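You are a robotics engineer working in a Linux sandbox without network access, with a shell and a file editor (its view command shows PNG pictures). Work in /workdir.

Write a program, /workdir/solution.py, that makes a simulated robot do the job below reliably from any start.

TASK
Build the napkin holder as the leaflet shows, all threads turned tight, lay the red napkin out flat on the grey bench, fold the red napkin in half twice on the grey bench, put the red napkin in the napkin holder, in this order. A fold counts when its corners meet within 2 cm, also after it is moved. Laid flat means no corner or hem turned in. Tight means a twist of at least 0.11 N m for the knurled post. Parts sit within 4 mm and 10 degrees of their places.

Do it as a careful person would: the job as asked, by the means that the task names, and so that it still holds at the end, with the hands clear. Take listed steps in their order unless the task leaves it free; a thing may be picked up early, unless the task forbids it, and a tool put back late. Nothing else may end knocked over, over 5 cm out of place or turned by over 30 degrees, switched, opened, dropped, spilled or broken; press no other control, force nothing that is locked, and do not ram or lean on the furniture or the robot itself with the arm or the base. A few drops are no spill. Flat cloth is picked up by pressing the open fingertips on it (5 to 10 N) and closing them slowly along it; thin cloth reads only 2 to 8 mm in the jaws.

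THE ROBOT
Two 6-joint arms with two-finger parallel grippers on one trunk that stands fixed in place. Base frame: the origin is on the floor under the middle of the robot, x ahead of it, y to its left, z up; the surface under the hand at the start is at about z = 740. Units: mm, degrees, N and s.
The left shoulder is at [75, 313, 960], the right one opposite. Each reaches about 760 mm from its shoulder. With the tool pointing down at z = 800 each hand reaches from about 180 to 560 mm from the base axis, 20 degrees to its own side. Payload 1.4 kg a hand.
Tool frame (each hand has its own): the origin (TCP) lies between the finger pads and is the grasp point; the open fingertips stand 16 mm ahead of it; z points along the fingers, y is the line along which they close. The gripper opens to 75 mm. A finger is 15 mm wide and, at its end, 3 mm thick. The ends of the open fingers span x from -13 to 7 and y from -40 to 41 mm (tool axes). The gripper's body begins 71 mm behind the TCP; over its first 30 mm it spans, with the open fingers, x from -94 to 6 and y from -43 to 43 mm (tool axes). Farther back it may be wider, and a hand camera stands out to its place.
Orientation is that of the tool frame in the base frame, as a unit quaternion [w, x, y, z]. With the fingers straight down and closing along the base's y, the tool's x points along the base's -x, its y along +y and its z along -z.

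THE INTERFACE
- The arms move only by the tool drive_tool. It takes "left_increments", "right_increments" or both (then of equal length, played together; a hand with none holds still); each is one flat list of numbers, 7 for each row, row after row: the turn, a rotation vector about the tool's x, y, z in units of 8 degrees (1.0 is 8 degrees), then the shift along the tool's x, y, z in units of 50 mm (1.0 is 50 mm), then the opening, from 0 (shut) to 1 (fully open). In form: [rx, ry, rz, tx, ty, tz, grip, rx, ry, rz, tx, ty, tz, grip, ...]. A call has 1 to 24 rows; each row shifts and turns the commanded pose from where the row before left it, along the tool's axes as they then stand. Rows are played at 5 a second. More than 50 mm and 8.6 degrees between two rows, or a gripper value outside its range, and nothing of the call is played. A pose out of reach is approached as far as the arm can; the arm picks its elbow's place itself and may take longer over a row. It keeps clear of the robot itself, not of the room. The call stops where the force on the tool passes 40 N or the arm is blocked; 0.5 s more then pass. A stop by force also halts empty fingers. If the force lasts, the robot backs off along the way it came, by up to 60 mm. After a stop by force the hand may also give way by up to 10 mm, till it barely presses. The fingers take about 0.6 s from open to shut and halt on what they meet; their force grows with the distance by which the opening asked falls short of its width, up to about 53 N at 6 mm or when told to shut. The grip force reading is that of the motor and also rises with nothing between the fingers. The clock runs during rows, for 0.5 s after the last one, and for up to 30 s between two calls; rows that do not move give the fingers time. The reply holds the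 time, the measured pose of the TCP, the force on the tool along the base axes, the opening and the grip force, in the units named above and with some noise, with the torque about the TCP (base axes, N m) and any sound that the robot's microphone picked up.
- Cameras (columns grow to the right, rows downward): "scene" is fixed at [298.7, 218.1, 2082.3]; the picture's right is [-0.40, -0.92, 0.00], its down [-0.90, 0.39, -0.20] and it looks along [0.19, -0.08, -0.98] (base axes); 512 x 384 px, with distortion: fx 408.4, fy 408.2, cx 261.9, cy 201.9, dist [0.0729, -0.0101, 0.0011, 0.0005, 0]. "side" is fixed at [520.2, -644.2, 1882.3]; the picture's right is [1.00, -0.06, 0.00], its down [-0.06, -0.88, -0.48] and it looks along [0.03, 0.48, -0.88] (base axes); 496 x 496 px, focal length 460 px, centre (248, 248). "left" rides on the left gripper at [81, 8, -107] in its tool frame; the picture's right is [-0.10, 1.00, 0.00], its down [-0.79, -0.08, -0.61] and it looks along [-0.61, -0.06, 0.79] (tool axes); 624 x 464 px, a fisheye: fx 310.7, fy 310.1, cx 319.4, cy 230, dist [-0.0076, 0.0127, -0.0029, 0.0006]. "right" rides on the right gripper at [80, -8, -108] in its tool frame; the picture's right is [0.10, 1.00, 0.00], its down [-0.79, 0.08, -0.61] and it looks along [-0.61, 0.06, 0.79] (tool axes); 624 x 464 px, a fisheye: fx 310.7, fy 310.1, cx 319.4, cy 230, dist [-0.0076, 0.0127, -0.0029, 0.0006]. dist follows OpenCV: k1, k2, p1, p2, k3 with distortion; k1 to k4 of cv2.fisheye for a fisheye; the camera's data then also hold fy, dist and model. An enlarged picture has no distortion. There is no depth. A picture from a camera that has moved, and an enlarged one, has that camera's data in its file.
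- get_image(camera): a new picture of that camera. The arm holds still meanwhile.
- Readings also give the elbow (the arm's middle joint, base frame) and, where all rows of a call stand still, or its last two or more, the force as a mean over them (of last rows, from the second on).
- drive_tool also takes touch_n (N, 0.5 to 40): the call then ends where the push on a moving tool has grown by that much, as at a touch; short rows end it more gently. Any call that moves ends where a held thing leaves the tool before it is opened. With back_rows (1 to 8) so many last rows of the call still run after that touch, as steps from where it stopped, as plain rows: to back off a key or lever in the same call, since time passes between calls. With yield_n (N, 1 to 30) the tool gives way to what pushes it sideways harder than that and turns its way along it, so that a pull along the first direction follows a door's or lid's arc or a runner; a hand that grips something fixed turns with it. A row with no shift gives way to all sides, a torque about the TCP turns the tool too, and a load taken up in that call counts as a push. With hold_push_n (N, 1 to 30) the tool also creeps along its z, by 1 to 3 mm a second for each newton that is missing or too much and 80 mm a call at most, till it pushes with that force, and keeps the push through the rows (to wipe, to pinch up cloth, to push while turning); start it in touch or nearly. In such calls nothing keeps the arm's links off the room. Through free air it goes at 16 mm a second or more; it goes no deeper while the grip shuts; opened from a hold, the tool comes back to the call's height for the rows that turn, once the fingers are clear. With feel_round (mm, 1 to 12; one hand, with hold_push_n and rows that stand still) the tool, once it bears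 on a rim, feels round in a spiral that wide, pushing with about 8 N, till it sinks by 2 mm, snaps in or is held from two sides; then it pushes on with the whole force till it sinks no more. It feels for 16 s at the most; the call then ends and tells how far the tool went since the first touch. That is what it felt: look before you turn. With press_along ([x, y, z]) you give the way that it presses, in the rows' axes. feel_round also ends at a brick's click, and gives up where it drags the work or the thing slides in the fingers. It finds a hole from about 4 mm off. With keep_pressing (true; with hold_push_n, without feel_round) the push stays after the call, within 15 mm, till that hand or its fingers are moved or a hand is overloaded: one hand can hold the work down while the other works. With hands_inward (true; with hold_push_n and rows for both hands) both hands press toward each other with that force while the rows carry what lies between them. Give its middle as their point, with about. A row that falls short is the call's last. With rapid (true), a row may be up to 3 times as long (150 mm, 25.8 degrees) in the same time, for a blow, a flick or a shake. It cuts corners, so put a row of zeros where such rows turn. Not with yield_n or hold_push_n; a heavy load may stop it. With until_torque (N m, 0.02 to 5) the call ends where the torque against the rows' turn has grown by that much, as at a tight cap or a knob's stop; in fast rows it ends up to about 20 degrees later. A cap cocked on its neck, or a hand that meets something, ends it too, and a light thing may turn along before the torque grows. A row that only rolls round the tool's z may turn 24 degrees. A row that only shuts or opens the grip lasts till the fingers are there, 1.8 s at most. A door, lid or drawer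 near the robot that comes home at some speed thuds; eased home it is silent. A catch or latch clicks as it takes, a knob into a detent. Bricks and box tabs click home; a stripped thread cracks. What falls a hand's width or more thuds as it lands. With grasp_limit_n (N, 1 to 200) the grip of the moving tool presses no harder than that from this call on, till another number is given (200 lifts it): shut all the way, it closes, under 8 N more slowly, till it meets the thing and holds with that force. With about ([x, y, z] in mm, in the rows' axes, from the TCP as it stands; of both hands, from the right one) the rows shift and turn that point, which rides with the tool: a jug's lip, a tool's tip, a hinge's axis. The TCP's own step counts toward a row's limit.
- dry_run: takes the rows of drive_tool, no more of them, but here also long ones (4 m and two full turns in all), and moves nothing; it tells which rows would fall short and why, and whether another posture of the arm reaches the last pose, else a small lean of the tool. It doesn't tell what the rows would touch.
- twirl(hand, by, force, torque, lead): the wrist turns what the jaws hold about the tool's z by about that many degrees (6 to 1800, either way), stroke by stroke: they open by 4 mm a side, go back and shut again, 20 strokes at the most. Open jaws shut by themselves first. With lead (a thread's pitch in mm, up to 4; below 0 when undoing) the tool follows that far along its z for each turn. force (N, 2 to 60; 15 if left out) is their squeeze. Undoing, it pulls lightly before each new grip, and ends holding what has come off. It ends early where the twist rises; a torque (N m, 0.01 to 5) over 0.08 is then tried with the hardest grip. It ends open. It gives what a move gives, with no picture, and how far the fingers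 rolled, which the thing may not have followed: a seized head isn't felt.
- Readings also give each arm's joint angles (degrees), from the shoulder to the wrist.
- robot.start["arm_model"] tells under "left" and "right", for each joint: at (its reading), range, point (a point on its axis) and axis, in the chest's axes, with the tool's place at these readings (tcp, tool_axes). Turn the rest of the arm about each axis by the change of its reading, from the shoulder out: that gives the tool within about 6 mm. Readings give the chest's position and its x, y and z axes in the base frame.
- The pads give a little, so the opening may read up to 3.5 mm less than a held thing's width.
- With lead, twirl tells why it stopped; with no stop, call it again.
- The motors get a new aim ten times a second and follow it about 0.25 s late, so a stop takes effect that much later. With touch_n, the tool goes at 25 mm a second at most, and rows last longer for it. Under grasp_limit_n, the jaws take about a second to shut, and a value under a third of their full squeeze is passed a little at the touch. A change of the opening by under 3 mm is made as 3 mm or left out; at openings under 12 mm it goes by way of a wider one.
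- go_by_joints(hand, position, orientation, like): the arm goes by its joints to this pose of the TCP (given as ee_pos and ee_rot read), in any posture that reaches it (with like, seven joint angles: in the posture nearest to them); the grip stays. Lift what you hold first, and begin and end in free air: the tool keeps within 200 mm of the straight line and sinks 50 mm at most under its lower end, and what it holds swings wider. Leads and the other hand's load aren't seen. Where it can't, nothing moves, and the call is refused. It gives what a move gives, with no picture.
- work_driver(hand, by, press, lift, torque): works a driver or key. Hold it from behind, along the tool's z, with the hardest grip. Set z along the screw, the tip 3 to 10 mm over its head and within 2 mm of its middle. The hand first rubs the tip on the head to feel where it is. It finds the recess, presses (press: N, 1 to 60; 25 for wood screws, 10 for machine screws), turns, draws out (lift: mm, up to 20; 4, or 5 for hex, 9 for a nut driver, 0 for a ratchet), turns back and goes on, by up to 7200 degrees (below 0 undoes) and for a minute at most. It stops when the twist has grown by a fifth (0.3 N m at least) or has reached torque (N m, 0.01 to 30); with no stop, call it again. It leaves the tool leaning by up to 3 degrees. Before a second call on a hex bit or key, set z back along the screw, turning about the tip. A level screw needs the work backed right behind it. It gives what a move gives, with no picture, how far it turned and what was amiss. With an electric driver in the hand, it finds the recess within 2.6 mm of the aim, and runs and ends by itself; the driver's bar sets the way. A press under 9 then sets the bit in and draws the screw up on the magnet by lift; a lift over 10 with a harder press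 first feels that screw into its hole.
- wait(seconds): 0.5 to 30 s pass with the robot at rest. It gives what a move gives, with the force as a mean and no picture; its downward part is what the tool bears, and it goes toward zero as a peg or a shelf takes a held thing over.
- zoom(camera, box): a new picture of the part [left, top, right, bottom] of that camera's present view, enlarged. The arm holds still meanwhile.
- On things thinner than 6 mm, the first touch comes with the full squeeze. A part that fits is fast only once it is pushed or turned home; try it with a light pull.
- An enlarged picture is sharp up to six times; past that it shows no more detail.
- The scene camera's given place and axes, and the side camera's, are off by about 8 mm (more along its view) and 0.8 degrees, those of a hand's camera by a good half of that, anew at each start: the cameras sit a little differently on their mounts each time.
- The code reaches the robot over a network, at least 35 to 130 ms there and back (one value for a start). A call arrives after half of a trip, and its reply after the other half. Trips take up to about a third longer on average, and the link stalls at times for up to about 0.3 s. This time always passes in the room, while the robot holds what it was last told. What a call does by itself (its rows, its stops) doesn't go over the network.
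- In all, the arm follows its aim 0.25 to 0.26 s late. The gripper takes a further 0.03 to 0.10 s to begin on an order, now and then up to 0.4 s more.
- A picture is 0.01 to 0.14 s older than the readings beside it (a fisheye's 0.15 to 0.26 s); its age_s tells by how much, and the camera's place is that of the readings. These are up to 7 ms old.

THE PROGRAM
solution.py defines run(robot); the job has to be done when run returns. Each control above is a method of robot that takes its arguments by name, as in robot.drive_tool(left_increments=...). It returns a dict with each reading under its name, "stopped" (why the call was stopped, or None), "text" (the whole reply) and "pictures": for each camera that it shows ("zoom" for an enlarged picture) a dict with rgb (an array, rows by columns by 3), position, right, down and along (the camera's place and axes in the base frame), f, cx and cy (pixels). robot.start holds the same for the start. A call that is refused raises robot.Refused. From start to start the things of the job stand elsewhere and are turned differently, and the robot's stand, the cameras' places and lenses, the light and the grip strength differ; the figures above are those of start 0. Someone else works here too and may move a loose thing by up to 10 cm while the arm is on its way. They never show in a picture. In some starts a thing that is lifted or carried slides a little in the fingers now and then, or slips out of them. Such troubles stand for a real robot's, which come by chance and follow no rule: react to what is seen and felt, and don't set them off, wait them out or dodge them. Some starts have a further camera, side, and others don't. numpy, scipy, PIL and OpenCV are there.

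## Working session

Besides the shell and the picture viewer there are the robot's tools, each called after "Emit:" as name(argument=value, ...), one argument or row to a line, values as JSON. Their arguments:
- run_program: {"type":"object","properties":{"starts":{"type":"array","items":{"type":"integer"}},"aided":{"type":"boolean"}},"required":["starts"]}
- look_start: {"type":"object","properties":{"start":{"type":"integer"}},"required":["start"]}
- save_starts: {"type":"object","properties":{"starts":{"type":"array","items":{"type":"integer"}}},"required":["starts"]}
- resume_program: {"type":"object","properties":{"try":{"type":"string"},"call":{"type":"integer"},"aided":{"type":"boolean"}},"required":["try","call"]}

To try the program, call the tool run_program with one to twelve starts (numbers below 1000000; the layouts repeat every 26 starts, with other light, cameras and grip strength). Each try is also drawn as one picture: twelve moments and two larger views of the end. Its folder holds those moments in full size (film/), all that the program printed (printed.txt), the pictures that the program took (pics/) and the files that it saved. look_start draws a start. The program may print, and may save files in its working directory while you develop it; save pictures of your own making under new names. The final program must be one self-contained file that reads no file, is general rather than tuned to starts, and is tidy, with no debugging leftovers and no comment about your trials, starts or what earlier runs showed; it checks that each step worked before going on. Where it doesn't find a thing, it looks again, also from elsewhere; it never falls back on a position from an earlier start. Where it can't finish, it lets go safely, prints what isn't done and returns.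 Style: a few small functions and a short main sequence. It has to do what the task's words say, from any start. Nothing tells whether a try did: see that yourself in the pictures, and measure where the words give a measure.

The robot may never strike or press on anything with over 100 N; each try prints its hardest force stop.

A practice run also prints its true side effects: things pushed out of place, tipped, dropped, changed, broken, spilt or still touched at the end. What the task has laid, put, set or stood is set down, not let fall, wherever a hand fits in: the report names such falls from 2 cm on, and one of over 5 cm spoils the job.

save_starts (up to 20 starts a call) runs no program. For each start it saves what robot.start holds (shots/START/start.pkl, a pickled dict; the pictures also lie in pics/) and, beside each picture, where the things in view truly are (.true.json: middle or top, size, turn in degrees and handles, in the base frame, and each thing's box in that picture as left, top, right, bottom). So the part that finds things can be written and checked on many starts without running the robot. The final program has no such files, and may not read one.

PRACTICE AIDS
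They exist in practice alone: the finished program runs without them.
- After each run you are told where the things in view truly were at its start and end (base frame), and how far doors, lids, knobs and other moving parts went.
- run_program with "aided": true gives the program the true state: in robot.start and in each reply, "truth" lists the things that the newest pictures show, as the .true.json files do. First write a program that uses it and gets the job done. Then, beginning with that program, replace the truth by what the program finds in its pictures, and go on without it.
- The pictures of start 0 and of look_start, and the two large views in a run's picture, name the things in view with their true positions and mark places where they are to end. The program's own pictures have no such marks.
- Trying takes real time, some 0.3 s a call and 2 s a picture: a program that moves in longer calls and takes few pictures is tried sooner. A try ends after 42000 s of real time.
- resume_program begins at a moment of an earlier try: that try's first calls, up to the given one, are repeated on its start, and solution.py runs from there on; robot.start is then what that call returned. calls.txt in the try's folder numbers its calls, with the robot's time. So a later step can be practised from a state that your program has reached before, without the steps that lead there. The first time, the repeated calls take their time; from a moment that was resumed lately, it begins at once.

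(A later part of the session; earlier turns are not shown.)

```bash
cd /workdir && cat > tests/meetlab.py <<'EOF'
import re
@guard
def run(robot):
    room, _ = restore(robot, '074_start3', 109); relink(room); rig = room.rig; L, R = rig.hands
    def tool(side, y, z, lean, yaw=0): return shift(400, 0, 860) @ turn(Z, yaw) @ shift(0, y, z) @ turn(X, -lean * side) @ turn(Z, -90 * side) @ DOWN @ pose(-FINGERTIPS)
    out = []
    for yaw in (0, 25):
      for ll, lr in ((10, 30), (20, 20), (30, 30), (0, 40)):
        for h in rig.hands: travel(room, h, tool(h.side, h.side * 150, 0, ll if h is L else lr, yaw), 52)
        for dz in (-60, -30, 0, 30, 60):
            paths = {L: [tool(1, 150, dz / 2, ll, yaw)] + [tool(1, y, dz / 2, ll, yaw) for y in np.arange(110, 30, -4)], R: [tool(-1, -150, -dz / 2, lr, yaw)] + [tool(-1, -y, -dz / 2, lr, yaw) for y in np.arange(110, 30, -4)]}
            keep_ = {h: (h.command.copy(), h.opening) for h in rig.hands}
            rows = {h.name + '_increments': h.rows([(p, 52) for p in ps]) for h, ps in paths.items()}
            for h in rig.hands: h.command, h.opening = keep_[h]
            t = robot.dry_run(**rows)['text']; m = re.findall(r'row (\d+): the arm would meet', t)
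            if not out: print(t)
            k = min(map(int, m)) - 1 if m else -1
            a, b = (h.motors(paths[h][k]) for h in rig.hands)
            out.append(1); print(yaw, ll, lr, dz, 'span', round(norm((carry(a, FINGERTIPS) - carry(b, FINGERTIPS))[:2])), 'gap', round(ball_gap(place_balls(a, hand_balls(52)), place_balls(b, hand_balls(52)))), k)
EOF
python3 build.py tests/cloth_common.py tests/meetlab.py
```

```text
(no output)
```

Emit:
resume_program(
  try="074_start3",
  call=109,
  aided=true,
)

```text
start 3: the program ran to its end; ended at 219 s after 57 calls; force stops 0; side effects: none; picture: runs/076_start3/film.png
truly, at the start (base frame, mm): napkin holder middle [508.0, -368.0, 752.0], turned 42.0 degrees; name plate middle [340.0, 391.0, 769.0], turned -103.0 degrees; wire rail middle [527.0, 383.0, 778.0], turned -103.0 degrees; knurled post middle [647.0, 407.0, 751.0], turned 43.0 degrees; wire rail middle [510.0, 315.0, 778.0], turned -103.0 degrees; knurled post middle [386.0, 378.0, 760.0], turned -58.0 degrees; red napkin middle [506.0, -6.0, 759.0], its own corners [[539.0, 16.0, 741.0], [593.0, -76.0, 742.0], [491.0, -103.0, 741.0], [377.0, 105.0, 741.0]], 24% lying open; grey bench top [648.0, -20.0, 740.0], turned -90.0 degrees; napkin holder top [508.0, -368.0, 752.0], turned 42.0 degrees; rail board middle [465.0, 361.0, 755.0], turned -103.0 degrees
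truly, at the end (base frame, mm): napkin holder middle [508.0, -368.0, 752.0], turned 42.0 degrees; name plate middle [340.0, 391.0, 769.0], turned -103.0 degrees; wire rail middle [527.0, 383.0, 778.0], turned -103.0 degrees; knurled post middle [647.0, 407.0, 751.0], turned 43.0 degrees; wire rail middle [510.0, 315.0, 778.0], turned -103.0 degrees; knurled post middle [386.0, 378.0, 760.0], turned -58.0 degrees; red napkin middle [441.0, 25.0, 741.0], its own corners [[647.0, 35.0, 745.0], [315.0, -134.0, 741.0], [310.0, -138.0, 741.0], [644.0, 28.0, 749.0]], 51% lying open; grey bench top [648.0, -20.0, 740.0], turned -90.0 degrees; napkin holder top [508.0, -368.0, 752.0], turned 42.0 degrees; rail board middle [465.0, 361.0, 755.0], turned -103.0 degrees; leaflet middle [873.0, -332.0, 873.0], turned -89.0 degrees
```

```bash
cd /workdir && cat runs/076_start3/log.txt | cut -c1-300
```

```text
every row is in reach
0 10 30 -60 span 65 gap -22 -1
0 10 30 -30 span 97 gap -8 16
0 10 30 0 span 66 gap -21 -1
0 10 30 30 span 66 gap -21 -1
0 10 30 60 span 66 gap -13 -1
0 20 20 -60 span 89 gap 3 17
0 20 20 -30 span 66 gap -22 -1
0 20 20 0 span 66 gap -22 -1
0 20 20 30 span 66 gap -20 -1
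0 20 20 60 span 90 gap 4 17
0 30 30 -60 span 65 gap 8 -1
0 30 30 -30 span 65 gap -11 -1
0 30 30 0 span 65 gap -23 -1
0 30 30 30 span 65 gap -9 -1
0 30 30 60 span 66 gap 9 -1
0 0 40 -60 span 65 gap -36 -1
0 0 40 -30 span 65 gap -26 -1
0 0 40 0 span 65 gap -26 -1
0 0 40 30 span 65 gap -22 -1
0 0 40 60 span 65 gap -12 -1
25 10 30 -60 span 66 gap -20 -1
25 10 30 -30 span 67 gap -20 -1
25 10 30 0 span 67 gap -20 -1
25 10 30 30 span 67 gap -21 -1
25 10 30 60 span 67 gap -12 -1
25 20 20 -60 span 67 gap -14 -1
25 20 20 -30 span 67 gap -24 -1
25 20 20 0 span 91 gap -20 17
25 20 20 30 span 68 gap -22 -1
25 20 20 60 span 100 gap 12 16
25 30 30 -60 span 66 gap 10 -1
25 30 30 -30 span 67 gap -9 -1
25 30 30 0 span 67 gap -22 -1
25 30 30 30 span 67 gap -8 -1
25 30 30 60 span 67 gap 11 -1
25 0 40 -60 span 161 gap 55 8
25 0 40 -30 span 66 gap -24 -1
25 0 40 0 span 66 gap -24 -1
25 0 40 30 span 66 gap -23 -1
25 0 40 60 span 106 gap 4 15
```

```bash
cd /workdir && cat > tests/meetlab.py <<'EOF'
import re
@guard
def run(robot):
    room, _ = restore(robot, '074_start3', 109); relink(room); rig = room.rig; L, R = rig.hands
    def tool(side, y, z, lean, yaw=0, x=0): return shift(400, 0, 860) @ turn(Z, yaw) @ shift(x, y, z) @ turn(X, -lean * side) @ turn(Z, -90 * side) @ DOWN @ pose(-FINGERTIPS)
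    for yaw in (25, 0):
      for ll, lr in ((10, 30), (20, 20), (30, 30), (0, 40)):
        travel(room, L, tool(1, 190, 0, ll, yaw), 52); travel(room, R, tool(-1, -75, 0, lr, yaw), 70); line = []
        for dz, dx in ((-60, 0), (-30, 0), (0, 0), (30, 0), (60, 0), (0, 25), (0, -25)):
            path = [tool(1, 190, dz, ll, yaw, dx)] + [tool(1, y, dz, ll, yaw, dx) for y in np.arange(130, 10, -5.5)]
            kept = L.command.copy(); rows = L.rows([(p, 52) for p in path]); L.command = kept
            t = robot.dry_run(left_increments=rows)['text']; m = re.findall(r'row (\d+): the arm would meet', t)
            k = min(map(int, m)) - 1 if m else -1
            a, b = L.motors(path[k]), R.read
            line.append(f"{norm((carry(a, FINGERTIPS) - carry(b, FINGERTIPS))[:2]):.0f}/{ball_gap(place_balls(a, hand_balls(52)), place_balls(b, hand_balls(70))):.0f}{'*' * (k < 0)}")
        print(yaw, ll, lr, *line)
EOF
python3 build.py tests/cloth_common.py tests/meetlab.py
```

```text
(no output)
```

Emit:
resume_program(
  try="074_start3",
  call=109,
  aided=true,
)

```text
start 3: the program ran to its end; ended at 221 s after 73 calls; force stops 0; side effects: none; picture: runs/077_start3/film.png
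truly, at the start (base frame, mm): napkin holder middle [508.0, -368.0, 752.0], turned 42.0 degrees; name plate middle [340.0, 391.0, 769.0], turned -103.0 degrees; wire rail middle [527.0, 383.0, 778.0], turned -103.0 degrees; knurled post middle [647.0, 407.0, 751.0], turned 43.0 degrees; wire rail middle [510.0, 315.0, 778.0], turned -103.0 degrees; knurled post middle [386.0, 378.0, 760.0], turned -58.0 degrees; red napkin middle [506.0, -6.0, 759.0], its own corners [[539.0, 16.0, 741.0], [593.0, -76.0, 742.0], [491.0, -103.0, 741.0], [377.0, 105.0, 741.0]], 24% lying open; grey bench top [648.0, -20.0, 740.0], turned -90.0 degrees; napkin holder top [508.0, -368.0, 752.0], turned 42.0 degrees; rail board middle [465.0, 361.0, 755.0], turned -103.0 degrees
truly, at the end (base frame, mm): napkin holder middle [508.0, -368.0, 752.0], turned 42.0 degrees; name plate middle [340.0, 391.0, 769.0], turned -103.0 degrees; wire rail middle [527.0, 383.0, 778.0], turned -103.0 degrees; knurled post middle [647.0, 407.0, 751.0], turned 43.0 degrees; wire rail middle [510.0, 315.0, 778.0], turned -103.0 degrees; knurled post middle [386.0, 378.0, 760.0], turned -58.0 degrees; red napkin middle [441.0, 25.0, 741.0], its own corners [[647.0, 35.0, 745.0], [315.0, -134.0, 741.0], [310.0, -138.0, 741.0], [644.0, 28.0, 749.0]], 51% lying open; grey bench top [648.0, -20.0, 740.0], turned -90.0 degrees; napkin holder top [508.0, -368.0, 752.0], turned 42.0 degrees; rail board middle [465.0, 361.0, 755.0], turned -103.0 degrees
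```

```bash
cd /workdir && cat runs/077_start3/log.txt | cut -c1-300
```

```text
25 10 30 145/44 123/11 96/-14 102/-12 108/9 92/-18* 96/-18
25 20 20 121/17 89/-13 89/-19 100/-7 106/22 91/-18* 94/-18
25 30 30 87/24* 87/8* 87/-0* 88/12* 88/31* 89/1* 93/6*
25 0 40 159/56 154/44 105/-8 105/-11 111/9 90/-22* 125/4
0 10 30 121/26 99/-6 105/-13 100/-12 89/5 107/-8 93/-20
0 20 20 88/4 100/-10 111/-12 106/-8 89/5 101/-13 99/-15
0 30 30 87/21* 88/6* 88/-1* 88/12* 89/32* 90/2* 93/5*
0 0 40 153/49 109/7 98/-11 99/-12 88/-5 111/-12 92/-20
```

```bash
cd /workdir; ./py - <<'EOF'
from vc import *
room=ck('075_start3',111); c=cl('075_start3','t')
d=plan_fold(room,c,np.array([.5,-.87]))
for h in room.rig.hands:
    for cost,tools,p,g in d.ways(h,h.side*np.sign(d.stops[:,1,1].sum())):
        print(h.name,round(cost,1),[round(float(np.degrees(np.arccos(-t[2,2])))) for t in tools[[0,6,-1]]],round(heading(tools[0][:3,0])),h.slack(tools).min().round(1),room.clearance(h,moved(tools,8*Z),42,other=False).round()[[0,6,-4,-3,-2,-1]])
EOF
```

```text
left 2.8 [0, 27, 30] 116 5.1 [ 10. 208.  16.   9.   4.  31.]
left 5.9 [10, 34, 32] 116 5.2 [ 10. 205.  15.   8.   4.  32.]
left 4.1 [10, 26, 31] 116 7.6 [ 10. 208.  15.   8.   4.  30.]
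left 10.7 [20, 41, 36] 116 6.4 [  8. 203.  14.   7.   3.  34.]
left 6.8 [20, 29, 35] 116 6.9 [  8. 207.  14.   7.   3.  30.]
left 11.5 [30, 36, 41] 116 12.3 [  7. 200.  13.   6.   2.  30.]
left 17.4 [40, 45, 48] 116 11.0 [  6. 173.  13.   6.   1.  30.]
right 3.2 [0, 31, 30] -64 7.2 [ 10. 206.  16.   9.   4.  35.]
right 5.1 [10, 27, 32] -64 5.1 [ 10. 208.  15.   8.   4.  33.]
right 6.2 [10, 35, 31] -64 5.2 [ 10. 205.  15.   8.   4.  39.]
right 8.2 [20, 30, 36] -64 7.4 [  8. 205.  14.   7.   3.  32.]
right 12.5 [30, 37, 42] -64 6.5 [  7. 190.  13.   6.   2.  32.]
right 12.4 [30, 37, 42] 116 1.7 [  7. 165.  13.   6.   2.  38.]
```

```bash
cd /workdir && ./py - <<'EOF'
from sub import sub
s=open('/workdir/src/h_handling.py').read()
a=s.index('def take_pleats('); b=s.index('def let_go(')
new='''def take_pleats(rig, cloth, targets):
    """Pinch, and pinch anew where the jaws are empty, jammed, or off the middle that they are to hold; returns the corrections of all hands, or of none."""
    shifts, drawn = {hand: np.zeros(3) for hand in targets}, dict.fromkeys(targets, 0.0)
    for tilt in (1.5, 3.0, 0.0, 1.5):
        tools = {hand: moved(tool @ pose(FINGERTIPS) @ turn(X, tilt * np.sign(tool[:2, 1] @ pinch.closing) * (not pinch.even)) @ pose(-FINGERTIPS), 4 * Z)
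                 for hand, (tool, pinch) in targets.items()}
        sweep(rig, {hand: [moved(tool, shifts[hand])] for hand, tool in tools.items()}, 20)
        rig.settle({hand: moved(tool, shifts[hand]) for hand, tool in tools.items()}, 2.0, 1)
        for hand, (tool, pinch) in targets.items():
            if pinch.late and not drawn[hand]:
                miss = off_middle(hand, cloth, pinch, 5)
                print("   before", hand.name, round(miss, 1))
                shifts[hand] = np.r_[pinch.closing, 0] * (carry(hand.pose - tool, FINGERTIPS)[:2] @ pinch.closing - miss)
            elif pinch.exact and not drawn[hand]:
                shifts[hand] = seen_shift(hand, cloth, pinch.place, shifts[hand])
        if any(hand.slack(moved(tool, shifts[hand])) < 0 for hand, tool in tools.items()):
            break
        rig.settle({hand: moved(tool, shifts[hand]) for hand, tool in tools.items()}, 1.3, 3)
        openings = {hand: hand.opening for hand in targets}
        press_and_close(rig, openings)
        print("   pinched", tilt, [(hand.name, hand.width) for hand in tools])
        for hand, (_, pinch) in list(targets.items()):
            miss = 0.0
            if pinch.even and hand.width > PLEAT:
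                drawn[hand] += (openings[hand] - 14) / 2
                miss, openings[hand] = off_middle(hand, cloth, pinch, drawn[hand] + 5), 32
                shifts[hand] = shifts[hand] - np.r_[miss * pinch.closing, 0]
                print("   after", hand.name, round(miss, 1))
            if hand.width > PLEAT and (not pinch.even or abs(miss) < 5.5 and hand.width < JAM):
                shifts[hand] = shifts[hand] + np.r_[miss * pinch.closing, 0]
                del targets[hand], openings[hand]
        if not targets:
            return shifts
        let_go(rig, openings, 6)
    return {}


def press_and_close(rig, openings):
    """Press the open fingertips on the cloth and close them slowly, with a jiggle that keeps the joints from sticking."""
    rests = {hand: moved(hand.aim, -6 * Z) for hand in openings}
    pressed = {hand: [hand.pushing(rest, -share * PINCH_PRESS * Z, FINGERTIPS) for share in (0, 0.3, 0.6, 1, 1)] for hand, rest in rests.items()}
    rig.drive({hand: [(tool, openings[hand]) for tool in tools] for hand, tools in pressed.items()})
    if rig.drive({hand: [(tools[-1] @ shift(0.6 * (i % 2)), width) for i, width in enumerate([*np.arange(openings[hand] - 5, 11, -5), 0, 0])]
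                  for hand, tools in pressed.items()}):
        rig.drive({hand: [(tools[-1], hand.width)] * 2 + [(tools[-1], 0)] * 3 for hand, tools in pressed.items()})
    sweep(rig, {hand: [rest] for hand, rest in rests.items()}, 15)


'''
open('/workdir/src/h_handling.py','w').write(s[:a]+new+s[b:])
sub('h_handling.py','''        travel(room, hand, moved(tool, 45 * Z), pinch.opening)
    shifts = take_pleats''','''        travel(room, hand, backed(tool, 45 + 25 * pinch.late), pinch.opening)
    shifts = take_pleats''')
sub('h_handling.py','''        for cost, pinch, tool in sorted(options, key=lambda option: option[0]):
            if len(found) < most and hand.slack(tool) > 2.5:
''','''        crowding = [max(0, 280 - self.span) * max(0, 0.33 + sign * tool[:3, 2] @ self.start[:3, 1]) / 6 for _, _, tool in options]
        for (cost, pinch, tool), more in sorted(zip(options, crowding), key=lambda option: option[0][0] + option[1]):
            cost += more * abs(sign)
            if len(found) < most and hand.slack(tool) > 2.5:
''')
sub('h_handling.py','''max(0, 25 - gap) / 2''','''max(0, 20 - gap) / 3''')
EOF
cat > tests/stow2.py <<'EOF'
@guard
def run(robot):
    room, _ = restore(robot, '074_start3', 109); relink(room); story = []
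    try:
        c = look(room, 't'); tag[0] = 'f2'
        d = plan_fold(room, c, np.array([.5, -.87])); mark(c, d); d.width -= 4; d.play(c)
        c = look(room, 'f2'); story.append(f'f2 {pair_gaps(c.tc)[-1]} {c.rectangle()[1].round()} {offs(d, c.tc)}')
    finally: say(' | '.join(story))
EOF
python3 build.py tests/cloth_common.py tests/stow2.py; ./py - <<'EOF'
from vc import *
room=ck('075_start3',111); c=cl('075_start3','t')
d=plan_fold(room,c,np.array([.5,-.87])); P=d.paths(0)
print(d.cost,[[round(float(np.degrees(np.arccos(-t[2,2])))) for t in p[[0,6,-1]]] for p in P.values()],[round(hands_apart(room.rig,[a],[b])) for a,b in zip(*P.values())])
EOF
```

```text
15.182233783772622 [[20, 29, 35], [20, 30, 36]] [19, 19, 19, 24, 22, 21, 19, 19, 19, 19, 19, 19, 19, 19, 19]
```

Emit:
resume_program(
  try="074_start3",
  call=109,
  aided=true,
)

```text
start 3: the program ran to its end; ended at 247 s after 37 calls; force stops 0; side effects: none; picture: runs/078_start3/film.png
truly, at the start (base frame, mm): napkin holder middle [508.0, -368.0, 752.0], turned 42.0 degrees; name plate middle [340.0, 391.0, 769.0], turned -103.0 degrees; wire rail middle [527.0, 383.0, 778.0], turned -103.0 degrees; knurled post middle [647.0, 407.0, 751.0], turned 43.0 degrees; wire rail middle [510.0, 315.0, 778.0], turned -103.0 degrees; knurled post middle [386.0, 378.0, 760.0], turned -58.0 degrees; red napkin middle [506.0, -6.0, 759.0], its own corners [[539.0, 16.0, 741.0], [593.0, -76.0, 742.0], [491.0, -103.0, 741.0], [377.0, 105.0, 741.0]], 24% lying open; grey bench top [648.0, -20.0, 740.0], turned -90.0 degrees; napkin holder top [508.0, -368.0, 752.0], turned 42.0 degrees; rail board middle [465.0, 361.0, 755.0], turned -103.0 degrees
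truly, at the end (base frame, mm): napkin holder middle [508.0, -368.0, 752.0], turned 42.0 degrees; name plate middle [340.0, 391.0, 769.0], turned -103.0 degrees; wire rail middle [527.0, 383.0, 778.0], turned -103.0 degrees; knurled post middle [647.0, 407.0, 751.0], turned 43.0 degrees; wire rail middle [510.0, 315.0, 778.0], turned -103.0 degrees; knurled post middle [386.0, 378.0, 760.0], turned -58.0 degrees; red napkin middle [400.0, -19.0, 743.0], its own corners [[494.0, -107.0, 741.0], [475.0, -116.0, 742.0], [468.0, -122.0, 741.0], [471.0, -115.0, 747.0]], 26% lying open; grey bench top [648.0, -20.0, 740.0], turned -90.0 degrees; napkin holder top [508.0, -368.0, 752.0], turned 42.0 degrees; rail board middle [465.0, 361.0, 755.0], turned -103.0 degrees
f2 30 [194. 203.] [[172, -108, -1], [153, -117, 0], [146, -123, -1], [149, -116, 5]]
```

```bash
cd /workdir && cat runs/078_start3/log.txt | cut -c1-200; ./py dev/pick.py 078 3 420 3/f2_hang_side 3/f2_down_side 3/f2@
```

```text
[checkpoint t: call 111]
t open 0.51 share 0.51: sim 184 real 1 call 111
   plan 15 [('left', [399.0, 97.0], 115, [20, 29, 35]), ('right', [466.0, -39.0], -65, [20, 30, 36])] [317.   0. 742.]
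   seen left [-1 -3] 0.95073813 0.86993408203125
   pinched 1.5 [('left', 3.1)]
   after left 0.1
   before right 4.9
   pinched 1.5 [('right', 2.7)]
   after right 1.4
   lift None [3.1, 2.7]
   hang [[253, -88, 23], [228, -94, 38], [222, -93, 37], [271, -88, 46]]
   pull None
   down None [3.4, 2.7]
   down [[172, -108, 0], [151, -118, 0], [144, -123, -1], [148, -116, 6]]
[checkpoint f2: call 146]
f2 open 0.26 share 0.26: sim 246 real 219 call 146
f2 30 [194. 203.] [[172, -108, -1], [153, -117, 0], [146, -123, -1], [149, -116, 5]]
```

```bash
cd /workdir; cat > tests/edgelab.py <<'EOF'
VAR = [(50, 66, 7, 0), (50, 66, 7, 1), (32, 48, 7, 1), (60, 74, 7, 1)]
D, OPEN, PRESS, STILL = VAR[(run_no() - 79) % len(VAR)]
def press_and_close(rig, openings):
    rests = {h: moved(h.aim, -6 * Z) for h in openings}
    rig.drive({h: [(h.pushing(r, -s * PRESS * Z, FINGERTIPS), OPEN) for s in (0, 0.5, 1, 1)] for h, r in rests.items()})
    ws = [*np.arange(OPEN - 6, 11, -6), 0, 0]; way = np.r_[rig.inward, 0]
    at_ = lambda r, w: moved(r, STILL * (OPEN - max(w, 5)) / 2 * way)
    rig.drive({h: [(h.pushing(at_(r, w), -PRESS * Z, FINGERTIPS) @ shift(0.6 * (i % 2)), w) for i, w in enumerate(ws)] for h, r in rests.items()})
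    sweep(rig, {h: [at_(r, 0)] * 2 for h, r in rests.items()}, 15)
    snap(rig.room, 'pinch', ['left', 'right']); say('   pinch', [h.width for h in rig.hands], carry(inv(rig.frame), tcs(rig.room)).round().astype(int).tolist())
def edge_drape(room, c, inward):
    frame, size = c.rectangle(); k = np.abs(inward @ frame[:2, :2]).argmax(); inward = frame[:2, k] * np.sign(frame[:2, k] @ inward); along = square_to(inward)
    ps = []
    for s in (1, -1):
        line = c.centre + s * along * (187 / 2 - 20) - np.arange(140)[::-1, None] * inward
        edge = line[np.argmax(c.read(c.depth, line) > 0)]
        ps.append(Pinch(edge + (D - OPEN / 2) * inward, -inward, opening=OPEN, exact=False))
    room.rig.inward, room.rig.room = inward, room
    return fold_drape(room, ps)
@guard
def run(robot):
    room, _ = restore(robot, '078_start3', 146); relink(room); say(D, OPEN, PRESS, STILL)
    c = look(room, 'f2'); tag[0] = 's0'
    d = edge_drape(room, c, X[:2]); room.rig.frame = d.start; mark(c, d); d.width -= 4; say('   start', carry(inv(d.start), c.tc).round().astype(int).tolist()); d.play(c)
    c = look(room, 's0'); say(f's0 {pair_gaps(c.tc)[-1]} {c.rectangle()[1].round()} {offs(d, c.tc)}')
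EOF
python3 build.py tests/cloth_common.py tests/edgelab.py
```

```text
(no output)
```

Emit:
resume_program(
  try="078_start3",
  call=146,
  aided=true,
)

```text
start 3: the program ran to its end; ended at 297 s after 27 calls; force stops 0; side effects: none; picture: runs/079_start3/film.png
truly, at the start (base frame, mm): napkin holder middle [508.0, -368.0, 752.0], turned 42.0 degrees; name plate middle [340.0, 391.0, 769.0], turned -103.0 degrees; wire rail middle [527.0, 383.0, 778.0], turned -103.0 degrees; knurled post middle [647.0, 407.0, 751.0], turned 43.0 degrees; wire rail middle [510.0, 315.0, 778.0], turned -103.0 degrees; knurled post middle [386.0, 378.0, 760.0], turned -58.0 degrees; red napkin middle [506.0, -6.0, 759.0], its own corners [[539.0, 16.0, 741.0], [593.0, -76.0, 742.0], [491.0, -103.0, 741.0], [377.0, 105.0, 741.0]], 24% lying open; grey bench top [648.0, -20.0, 740.0], turned -90.0 degrees; napkin holder top [508.0, -368.0, 752.0], turned 42.0 degrees; rail board middle [465.0, 361.0, 755.0], turned -103.0 degrees
truly, at the end (base frame, mm): napkin holder middle [508.0, -368.0, 752.0], turned 42.0 degrees; name plate middle [340.0, 391.0, 769.0], turned -103.0 degrees; wire rail middle [527.0, 383.0, 778.0], turned -103.0 degrees; knurled post middle [647.0, 407.0, 751.0], turned 43.0 degrees; wire rail middle [510.0, 315.0, 778.0], turned -103.0 degrees; knurled post middle [386.0, 378.0, 760.0], turned -58.0 degrees; red napkin middle [382.0, 7.0, 743.0], its own corners [[483.0, -66.0, 745.0], [477.0, -77.0, 742.0], [476.0, -82.0, 741.0], [466.0, -74.0, 746.0]], 26% lying open; grey bench top [648.0, -20.0, 740.0], turned -90.0 degrees; napkin holder top [508.0, -368.0, 752.0], turned 42.0 degrees; rail board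 middle [465.0, 361.0, 755.0], turned -103.0 degrees
50 66 7 0
   start [[183, -79, -1], [165, -90, 0], [158, -96, -1], [161, -89, 5]]
   pinch [2.7, 3.1] [[170, -75, 0], [155, -85, -1], [150, -91, -1], [153, -82, 7]]
s0 19 [194. 195.] [[161, -67, 3], [155, -78, 0], [154, -83, -1], [144, -75, 4]]
```

Emit:
resume_program(
  try="078_start3",
  call=146,
  aided=true,
)

```text
start 3: the program ran to its end; ended at 286 s after 27 calls; force stops 0; side effects: none; picture: runs/080_start3/film.png
truly, at the start (base frame, mm): napkin holder middle [508.0, -368.0, 752.0], turned 42.0 degrees; name plate middle [340.0, 391.0, 769.0], turned -103.0 degrees; wire rail middle [527.0, 383.0, 778.0], turned -103.0 degrees; knurled post middle [647.0, 407.0, 751.0], turned 43.0 degrees; wire rail middle [510.0, 315.0, 778.0], turned -103.0 degrees; knurled post middle [386.0, 378.0, 760.0], turned -58.0 degrees; red napkin middle [506.0, -6.0, 759.0], its own corners [[539.0, 16.0, 741.0], [593.0, -76.0, 742.0], [491.0, -103.0, 741.0], [377.0, 105.0, 741.0]], 24% lying open; grey bench top [648.0, -20.0, 740.0], turned -90.0 degrees; napkin holder top [508.0, -368.0, 752.0], turned 42.0 degrees; rail board middle [465.0, 361.0, 755.0], turned -103.0 degrees
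truly, at the end (base frame, mm): napkin holder middle [508.0, -368.0, 752.0], turned 42.0 degrees; name plate middle [340.0, 391.0, 769.0], turned -103.0 degrees; wire rail middle [527.0, 383.0, 778.0], turned -103.0 degrees; knurled post middle [647.0, 407.0, 751.0], turned 43.0 degrees; wire rail middle [510.0, 315.0, 778.0], turned -103.0 degrees; knurled post middle [386.0, 378.0, 760.0], turned -58.0 degrees; red napkin middle [388.0, 1.0, 745.0], its own corners [[483.0, -69.0, 744.0], [472.0, -71.0, 743.0], [475.0, -103.0, 741.0], [465.0, -77.0, 750.0]], 26% lying open; grey bench top [648.0, -20.0, 740.0], turned -90.0 degrees; napkin holder top [508.0, -368.0, 752.0], turned 42.0 degrees; rail board middle [465.0, 361.0, 755.0], turned -103.0 degrees
50 66 7 1
   start [[183, -79, -1], [165, -90, 0], [158, -96, -1], [161, -89, 5]]
   pinch [4.1, 3.7] [[187, -77, -1], [171, -88, 0], [165, -94, -1], [168, -85, 7]]
s0 35 [191. 205.] [[161, -70, 2], [150, -72, 1], [153, -104, -1], [143, -78, 8]]
```

```bash
cd /workdir && for r in 079 080; do grep -h "hang\|lift\|plan\|down" runs/${r}_start3/log.txt | cut -c1-200; done; ./py dev/grid.py "079_start3 080_start3" f2@ s0_pinch_left s0_pinch_right s0@
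```

```text
   plan 14 [('left', [325.0, 68.0], 83, [20, 29, 35]), ('right', [308.0, -89.0], -97, [20, 29, 36])] [317.   0. 742.]
   lift None [2.7, 3.1]
   hang [[263, -67, 48], [264, -76, 51], [264, -77, 45], [276, -72, 69]]
   down None [2.7, 3.1]
   down [[159, -63, 2], [153, -75, 0], [153, -80, -1], [143, -71, 4]]
   plan 14 [('left', [325.0, 68.0], 83, [20, 29, 35]), ('right', [308.0, -89.0], -97, [20, 29, 36])] [317.   0. 742.]
   lift None [4.1, 3.7]
   hang [[263, -74, 46], [259, -86, 56], [227, -107, 51], [278, -76, 70]]
   down None [4.1, 3.7]
   down [[160, -73, 2], [149, -73, 1], [152, -105, -1], [142, -79, 9]]
```

View /workdir/a.png

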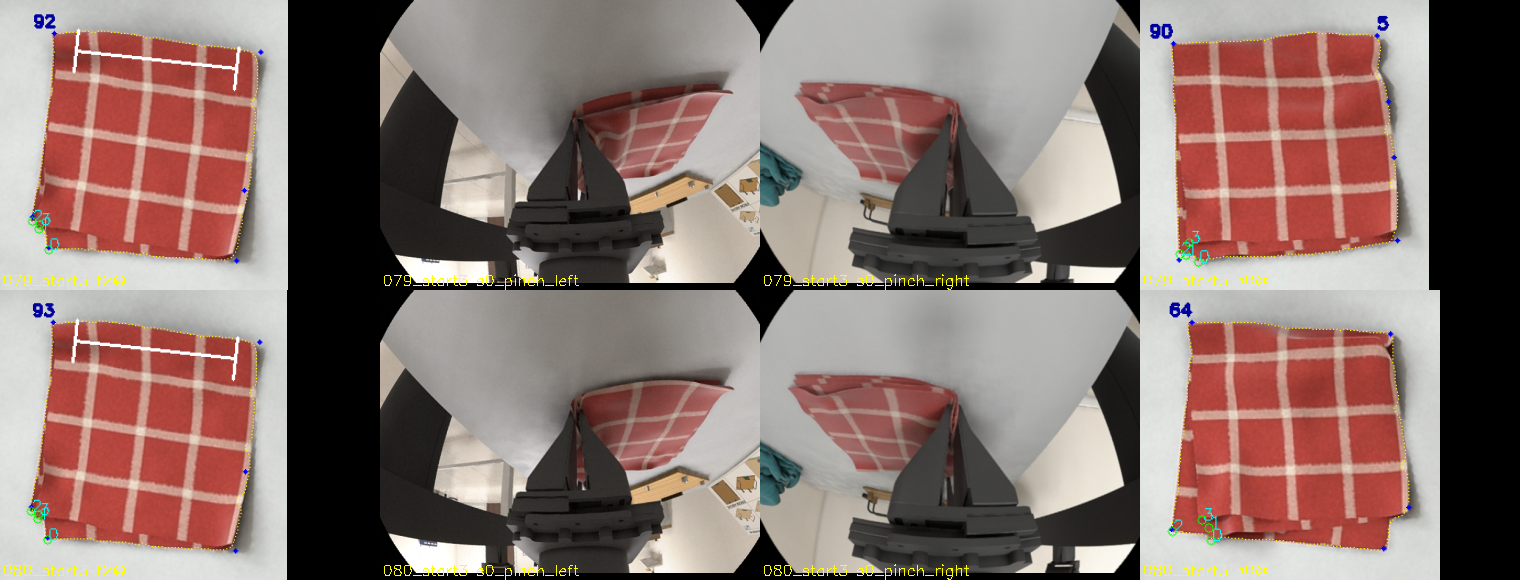

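```bash
cd /workdir; ./py - <<'EOF'
from sub import sub
sub('h_handling.py','''Pull = collections.namedtuple("Pull", "hang swing touchdown parting")''','''Pull = collections.namedtuple("Pull", "hang swing touchdown parting rise", defaults=[(0.2, 0.4, 0.7)])''')
sub('h_handling.py','''Then the jaws open by `parting`.
''','''Then the jaws open by `parting`.
# `rise` gives the shares of the way to the hang that are gone at half height, at full height, and later.
''')
sub('h_handling.py','''STOW_PULL = Pull([(228, 260, 30), (228, 226, 30)], [(145, 198, 27), (75, 135, 20), (22, 68, 11)], [(-10, 42, 7), (-20, 29, 5), (-10, 11, 3), (0, 4, 0)], 55)''',
'''STOW_PULL = Pull([(168, 200, 20), (168, 165, 20)], [(106, 145, 20), (57, 88, 18), (26, 42, 16)], [(10, 17, 15), (0, 10, 15)], 18, (0.05, 0.15, 0.6))''')
sub('h_handling.py','''pull, widest=0.0, over=25.0):''','''pull, widest=0.0):''')
sub('h_handling.py','''((0, 0), (0, 50), (0.2, 0.55 * height), *((share, height + over) for share in (0.4, 0.7, 1)))]''','''zip((0, 0, *pull.rise, 1), (0, 50, 0.55 * height, *[height + 25] * 3))]''')
s=open('/workdir/src/i_napkin.py').read()
a=s.index('def plan_stow(')
open('/workdir/src/i_napkin.py','w').write(s[:a]+'''def edge_pinches(cloth, inward):
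    """At both ends of the second fold, a pinch with one finger on the bench and one on the napkin, which makes the fold stand up between them."""
    frame = cloth.rectangle()[0]
    inward = max([*frame[:2, :2].T, *-frame[:2, :2].T], key=lambda way: way @ inward)
    lines = [cloth.centre + aside * square_to(inward) - np.arange(140)[::-1, None] * inward for aside in (76, -76)]
    return [Pinch(line[np.argmax(cloth.read(cloth.depth, line) > 0)] + 17 * inward, -inward, opening=66) for line in lines]


def plan_stow(room, pinches):
    """Lift the folded napkin by its second fold, and pull it out in the holder."""
    ends = [room.holder @ turn(Z, yaw + by) @ shift(-58, 0, HOLDER_TOP + 2) for yaw in (0, 90, 180, 270) for by in (0, 12, -12)]
    best = (np.inf, None)
    for end in ends:
        if end[0, 0] > 0.5:
            drape = Drape(room, [[pinch] for pinch in pinches], -pinches[0].closing, end, STOW_PULL).plan()
            best = min(best, (drape.cost + abs(wrap(4 * heading(end[:, 0]) - 4 * heading(room.holder[:, 0]))) / 16, drape), key=lambda choice: choice[0])
    return best[1]
''')
EOF
python3 build.py; cat > dev/stowmap.py <<'EOF'
from built import *
import lib,time
lib.print=lambda *a,**k:None
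room=built(9); room.heap=[]; room.clutter=[]; room.board=flat_pose(500,450,0)
pin=[Pinch(np.array([320.,130+s*76]),-X[:2],opening=66) for s in (1,-1)]
for x in (380,440,500):
  for y in (-110,-160,-210,-260):
    out=[]
    for yaw in range(-60,46,15):
        place_holder(room,flat_pose(x,y,yaw)); d=Drape(room,[[p] for p in pin],X[:2],room.holder@shift(-58,0,14),STOW_PULL).plan(); out.append(f'{min(d.cost,999):4.0f}')
    print(x,y,*out)
EOF
time ./py dev/stowmap.py
```

```text
380 -110  999  999  999  999    5    5  999  999
380 -160  999   19   11    7    6    5  999  999
380 -210   23   20   13    8   11    9  999  999
380 -260   27   21   14    9    8   16  999  999
440 -110  999    9    8  999    6    6    5   29
440 -160  999   11    9    8    7    6   14  999
440 -210   19   12   11   10    8    9   24  999
440 -260  999   20   13   11   10   17  999  999
500 -110   25   11   10    9    8    8   11  999
500 -160   26   13   11   10    9    9   16  999
500 -210  999   27   13   11   11   11   28  999
500 -260  999  999  999   15   13   19  999  999
real	0m15.313s
user	0m14.907s
sys	0m0.107s
```

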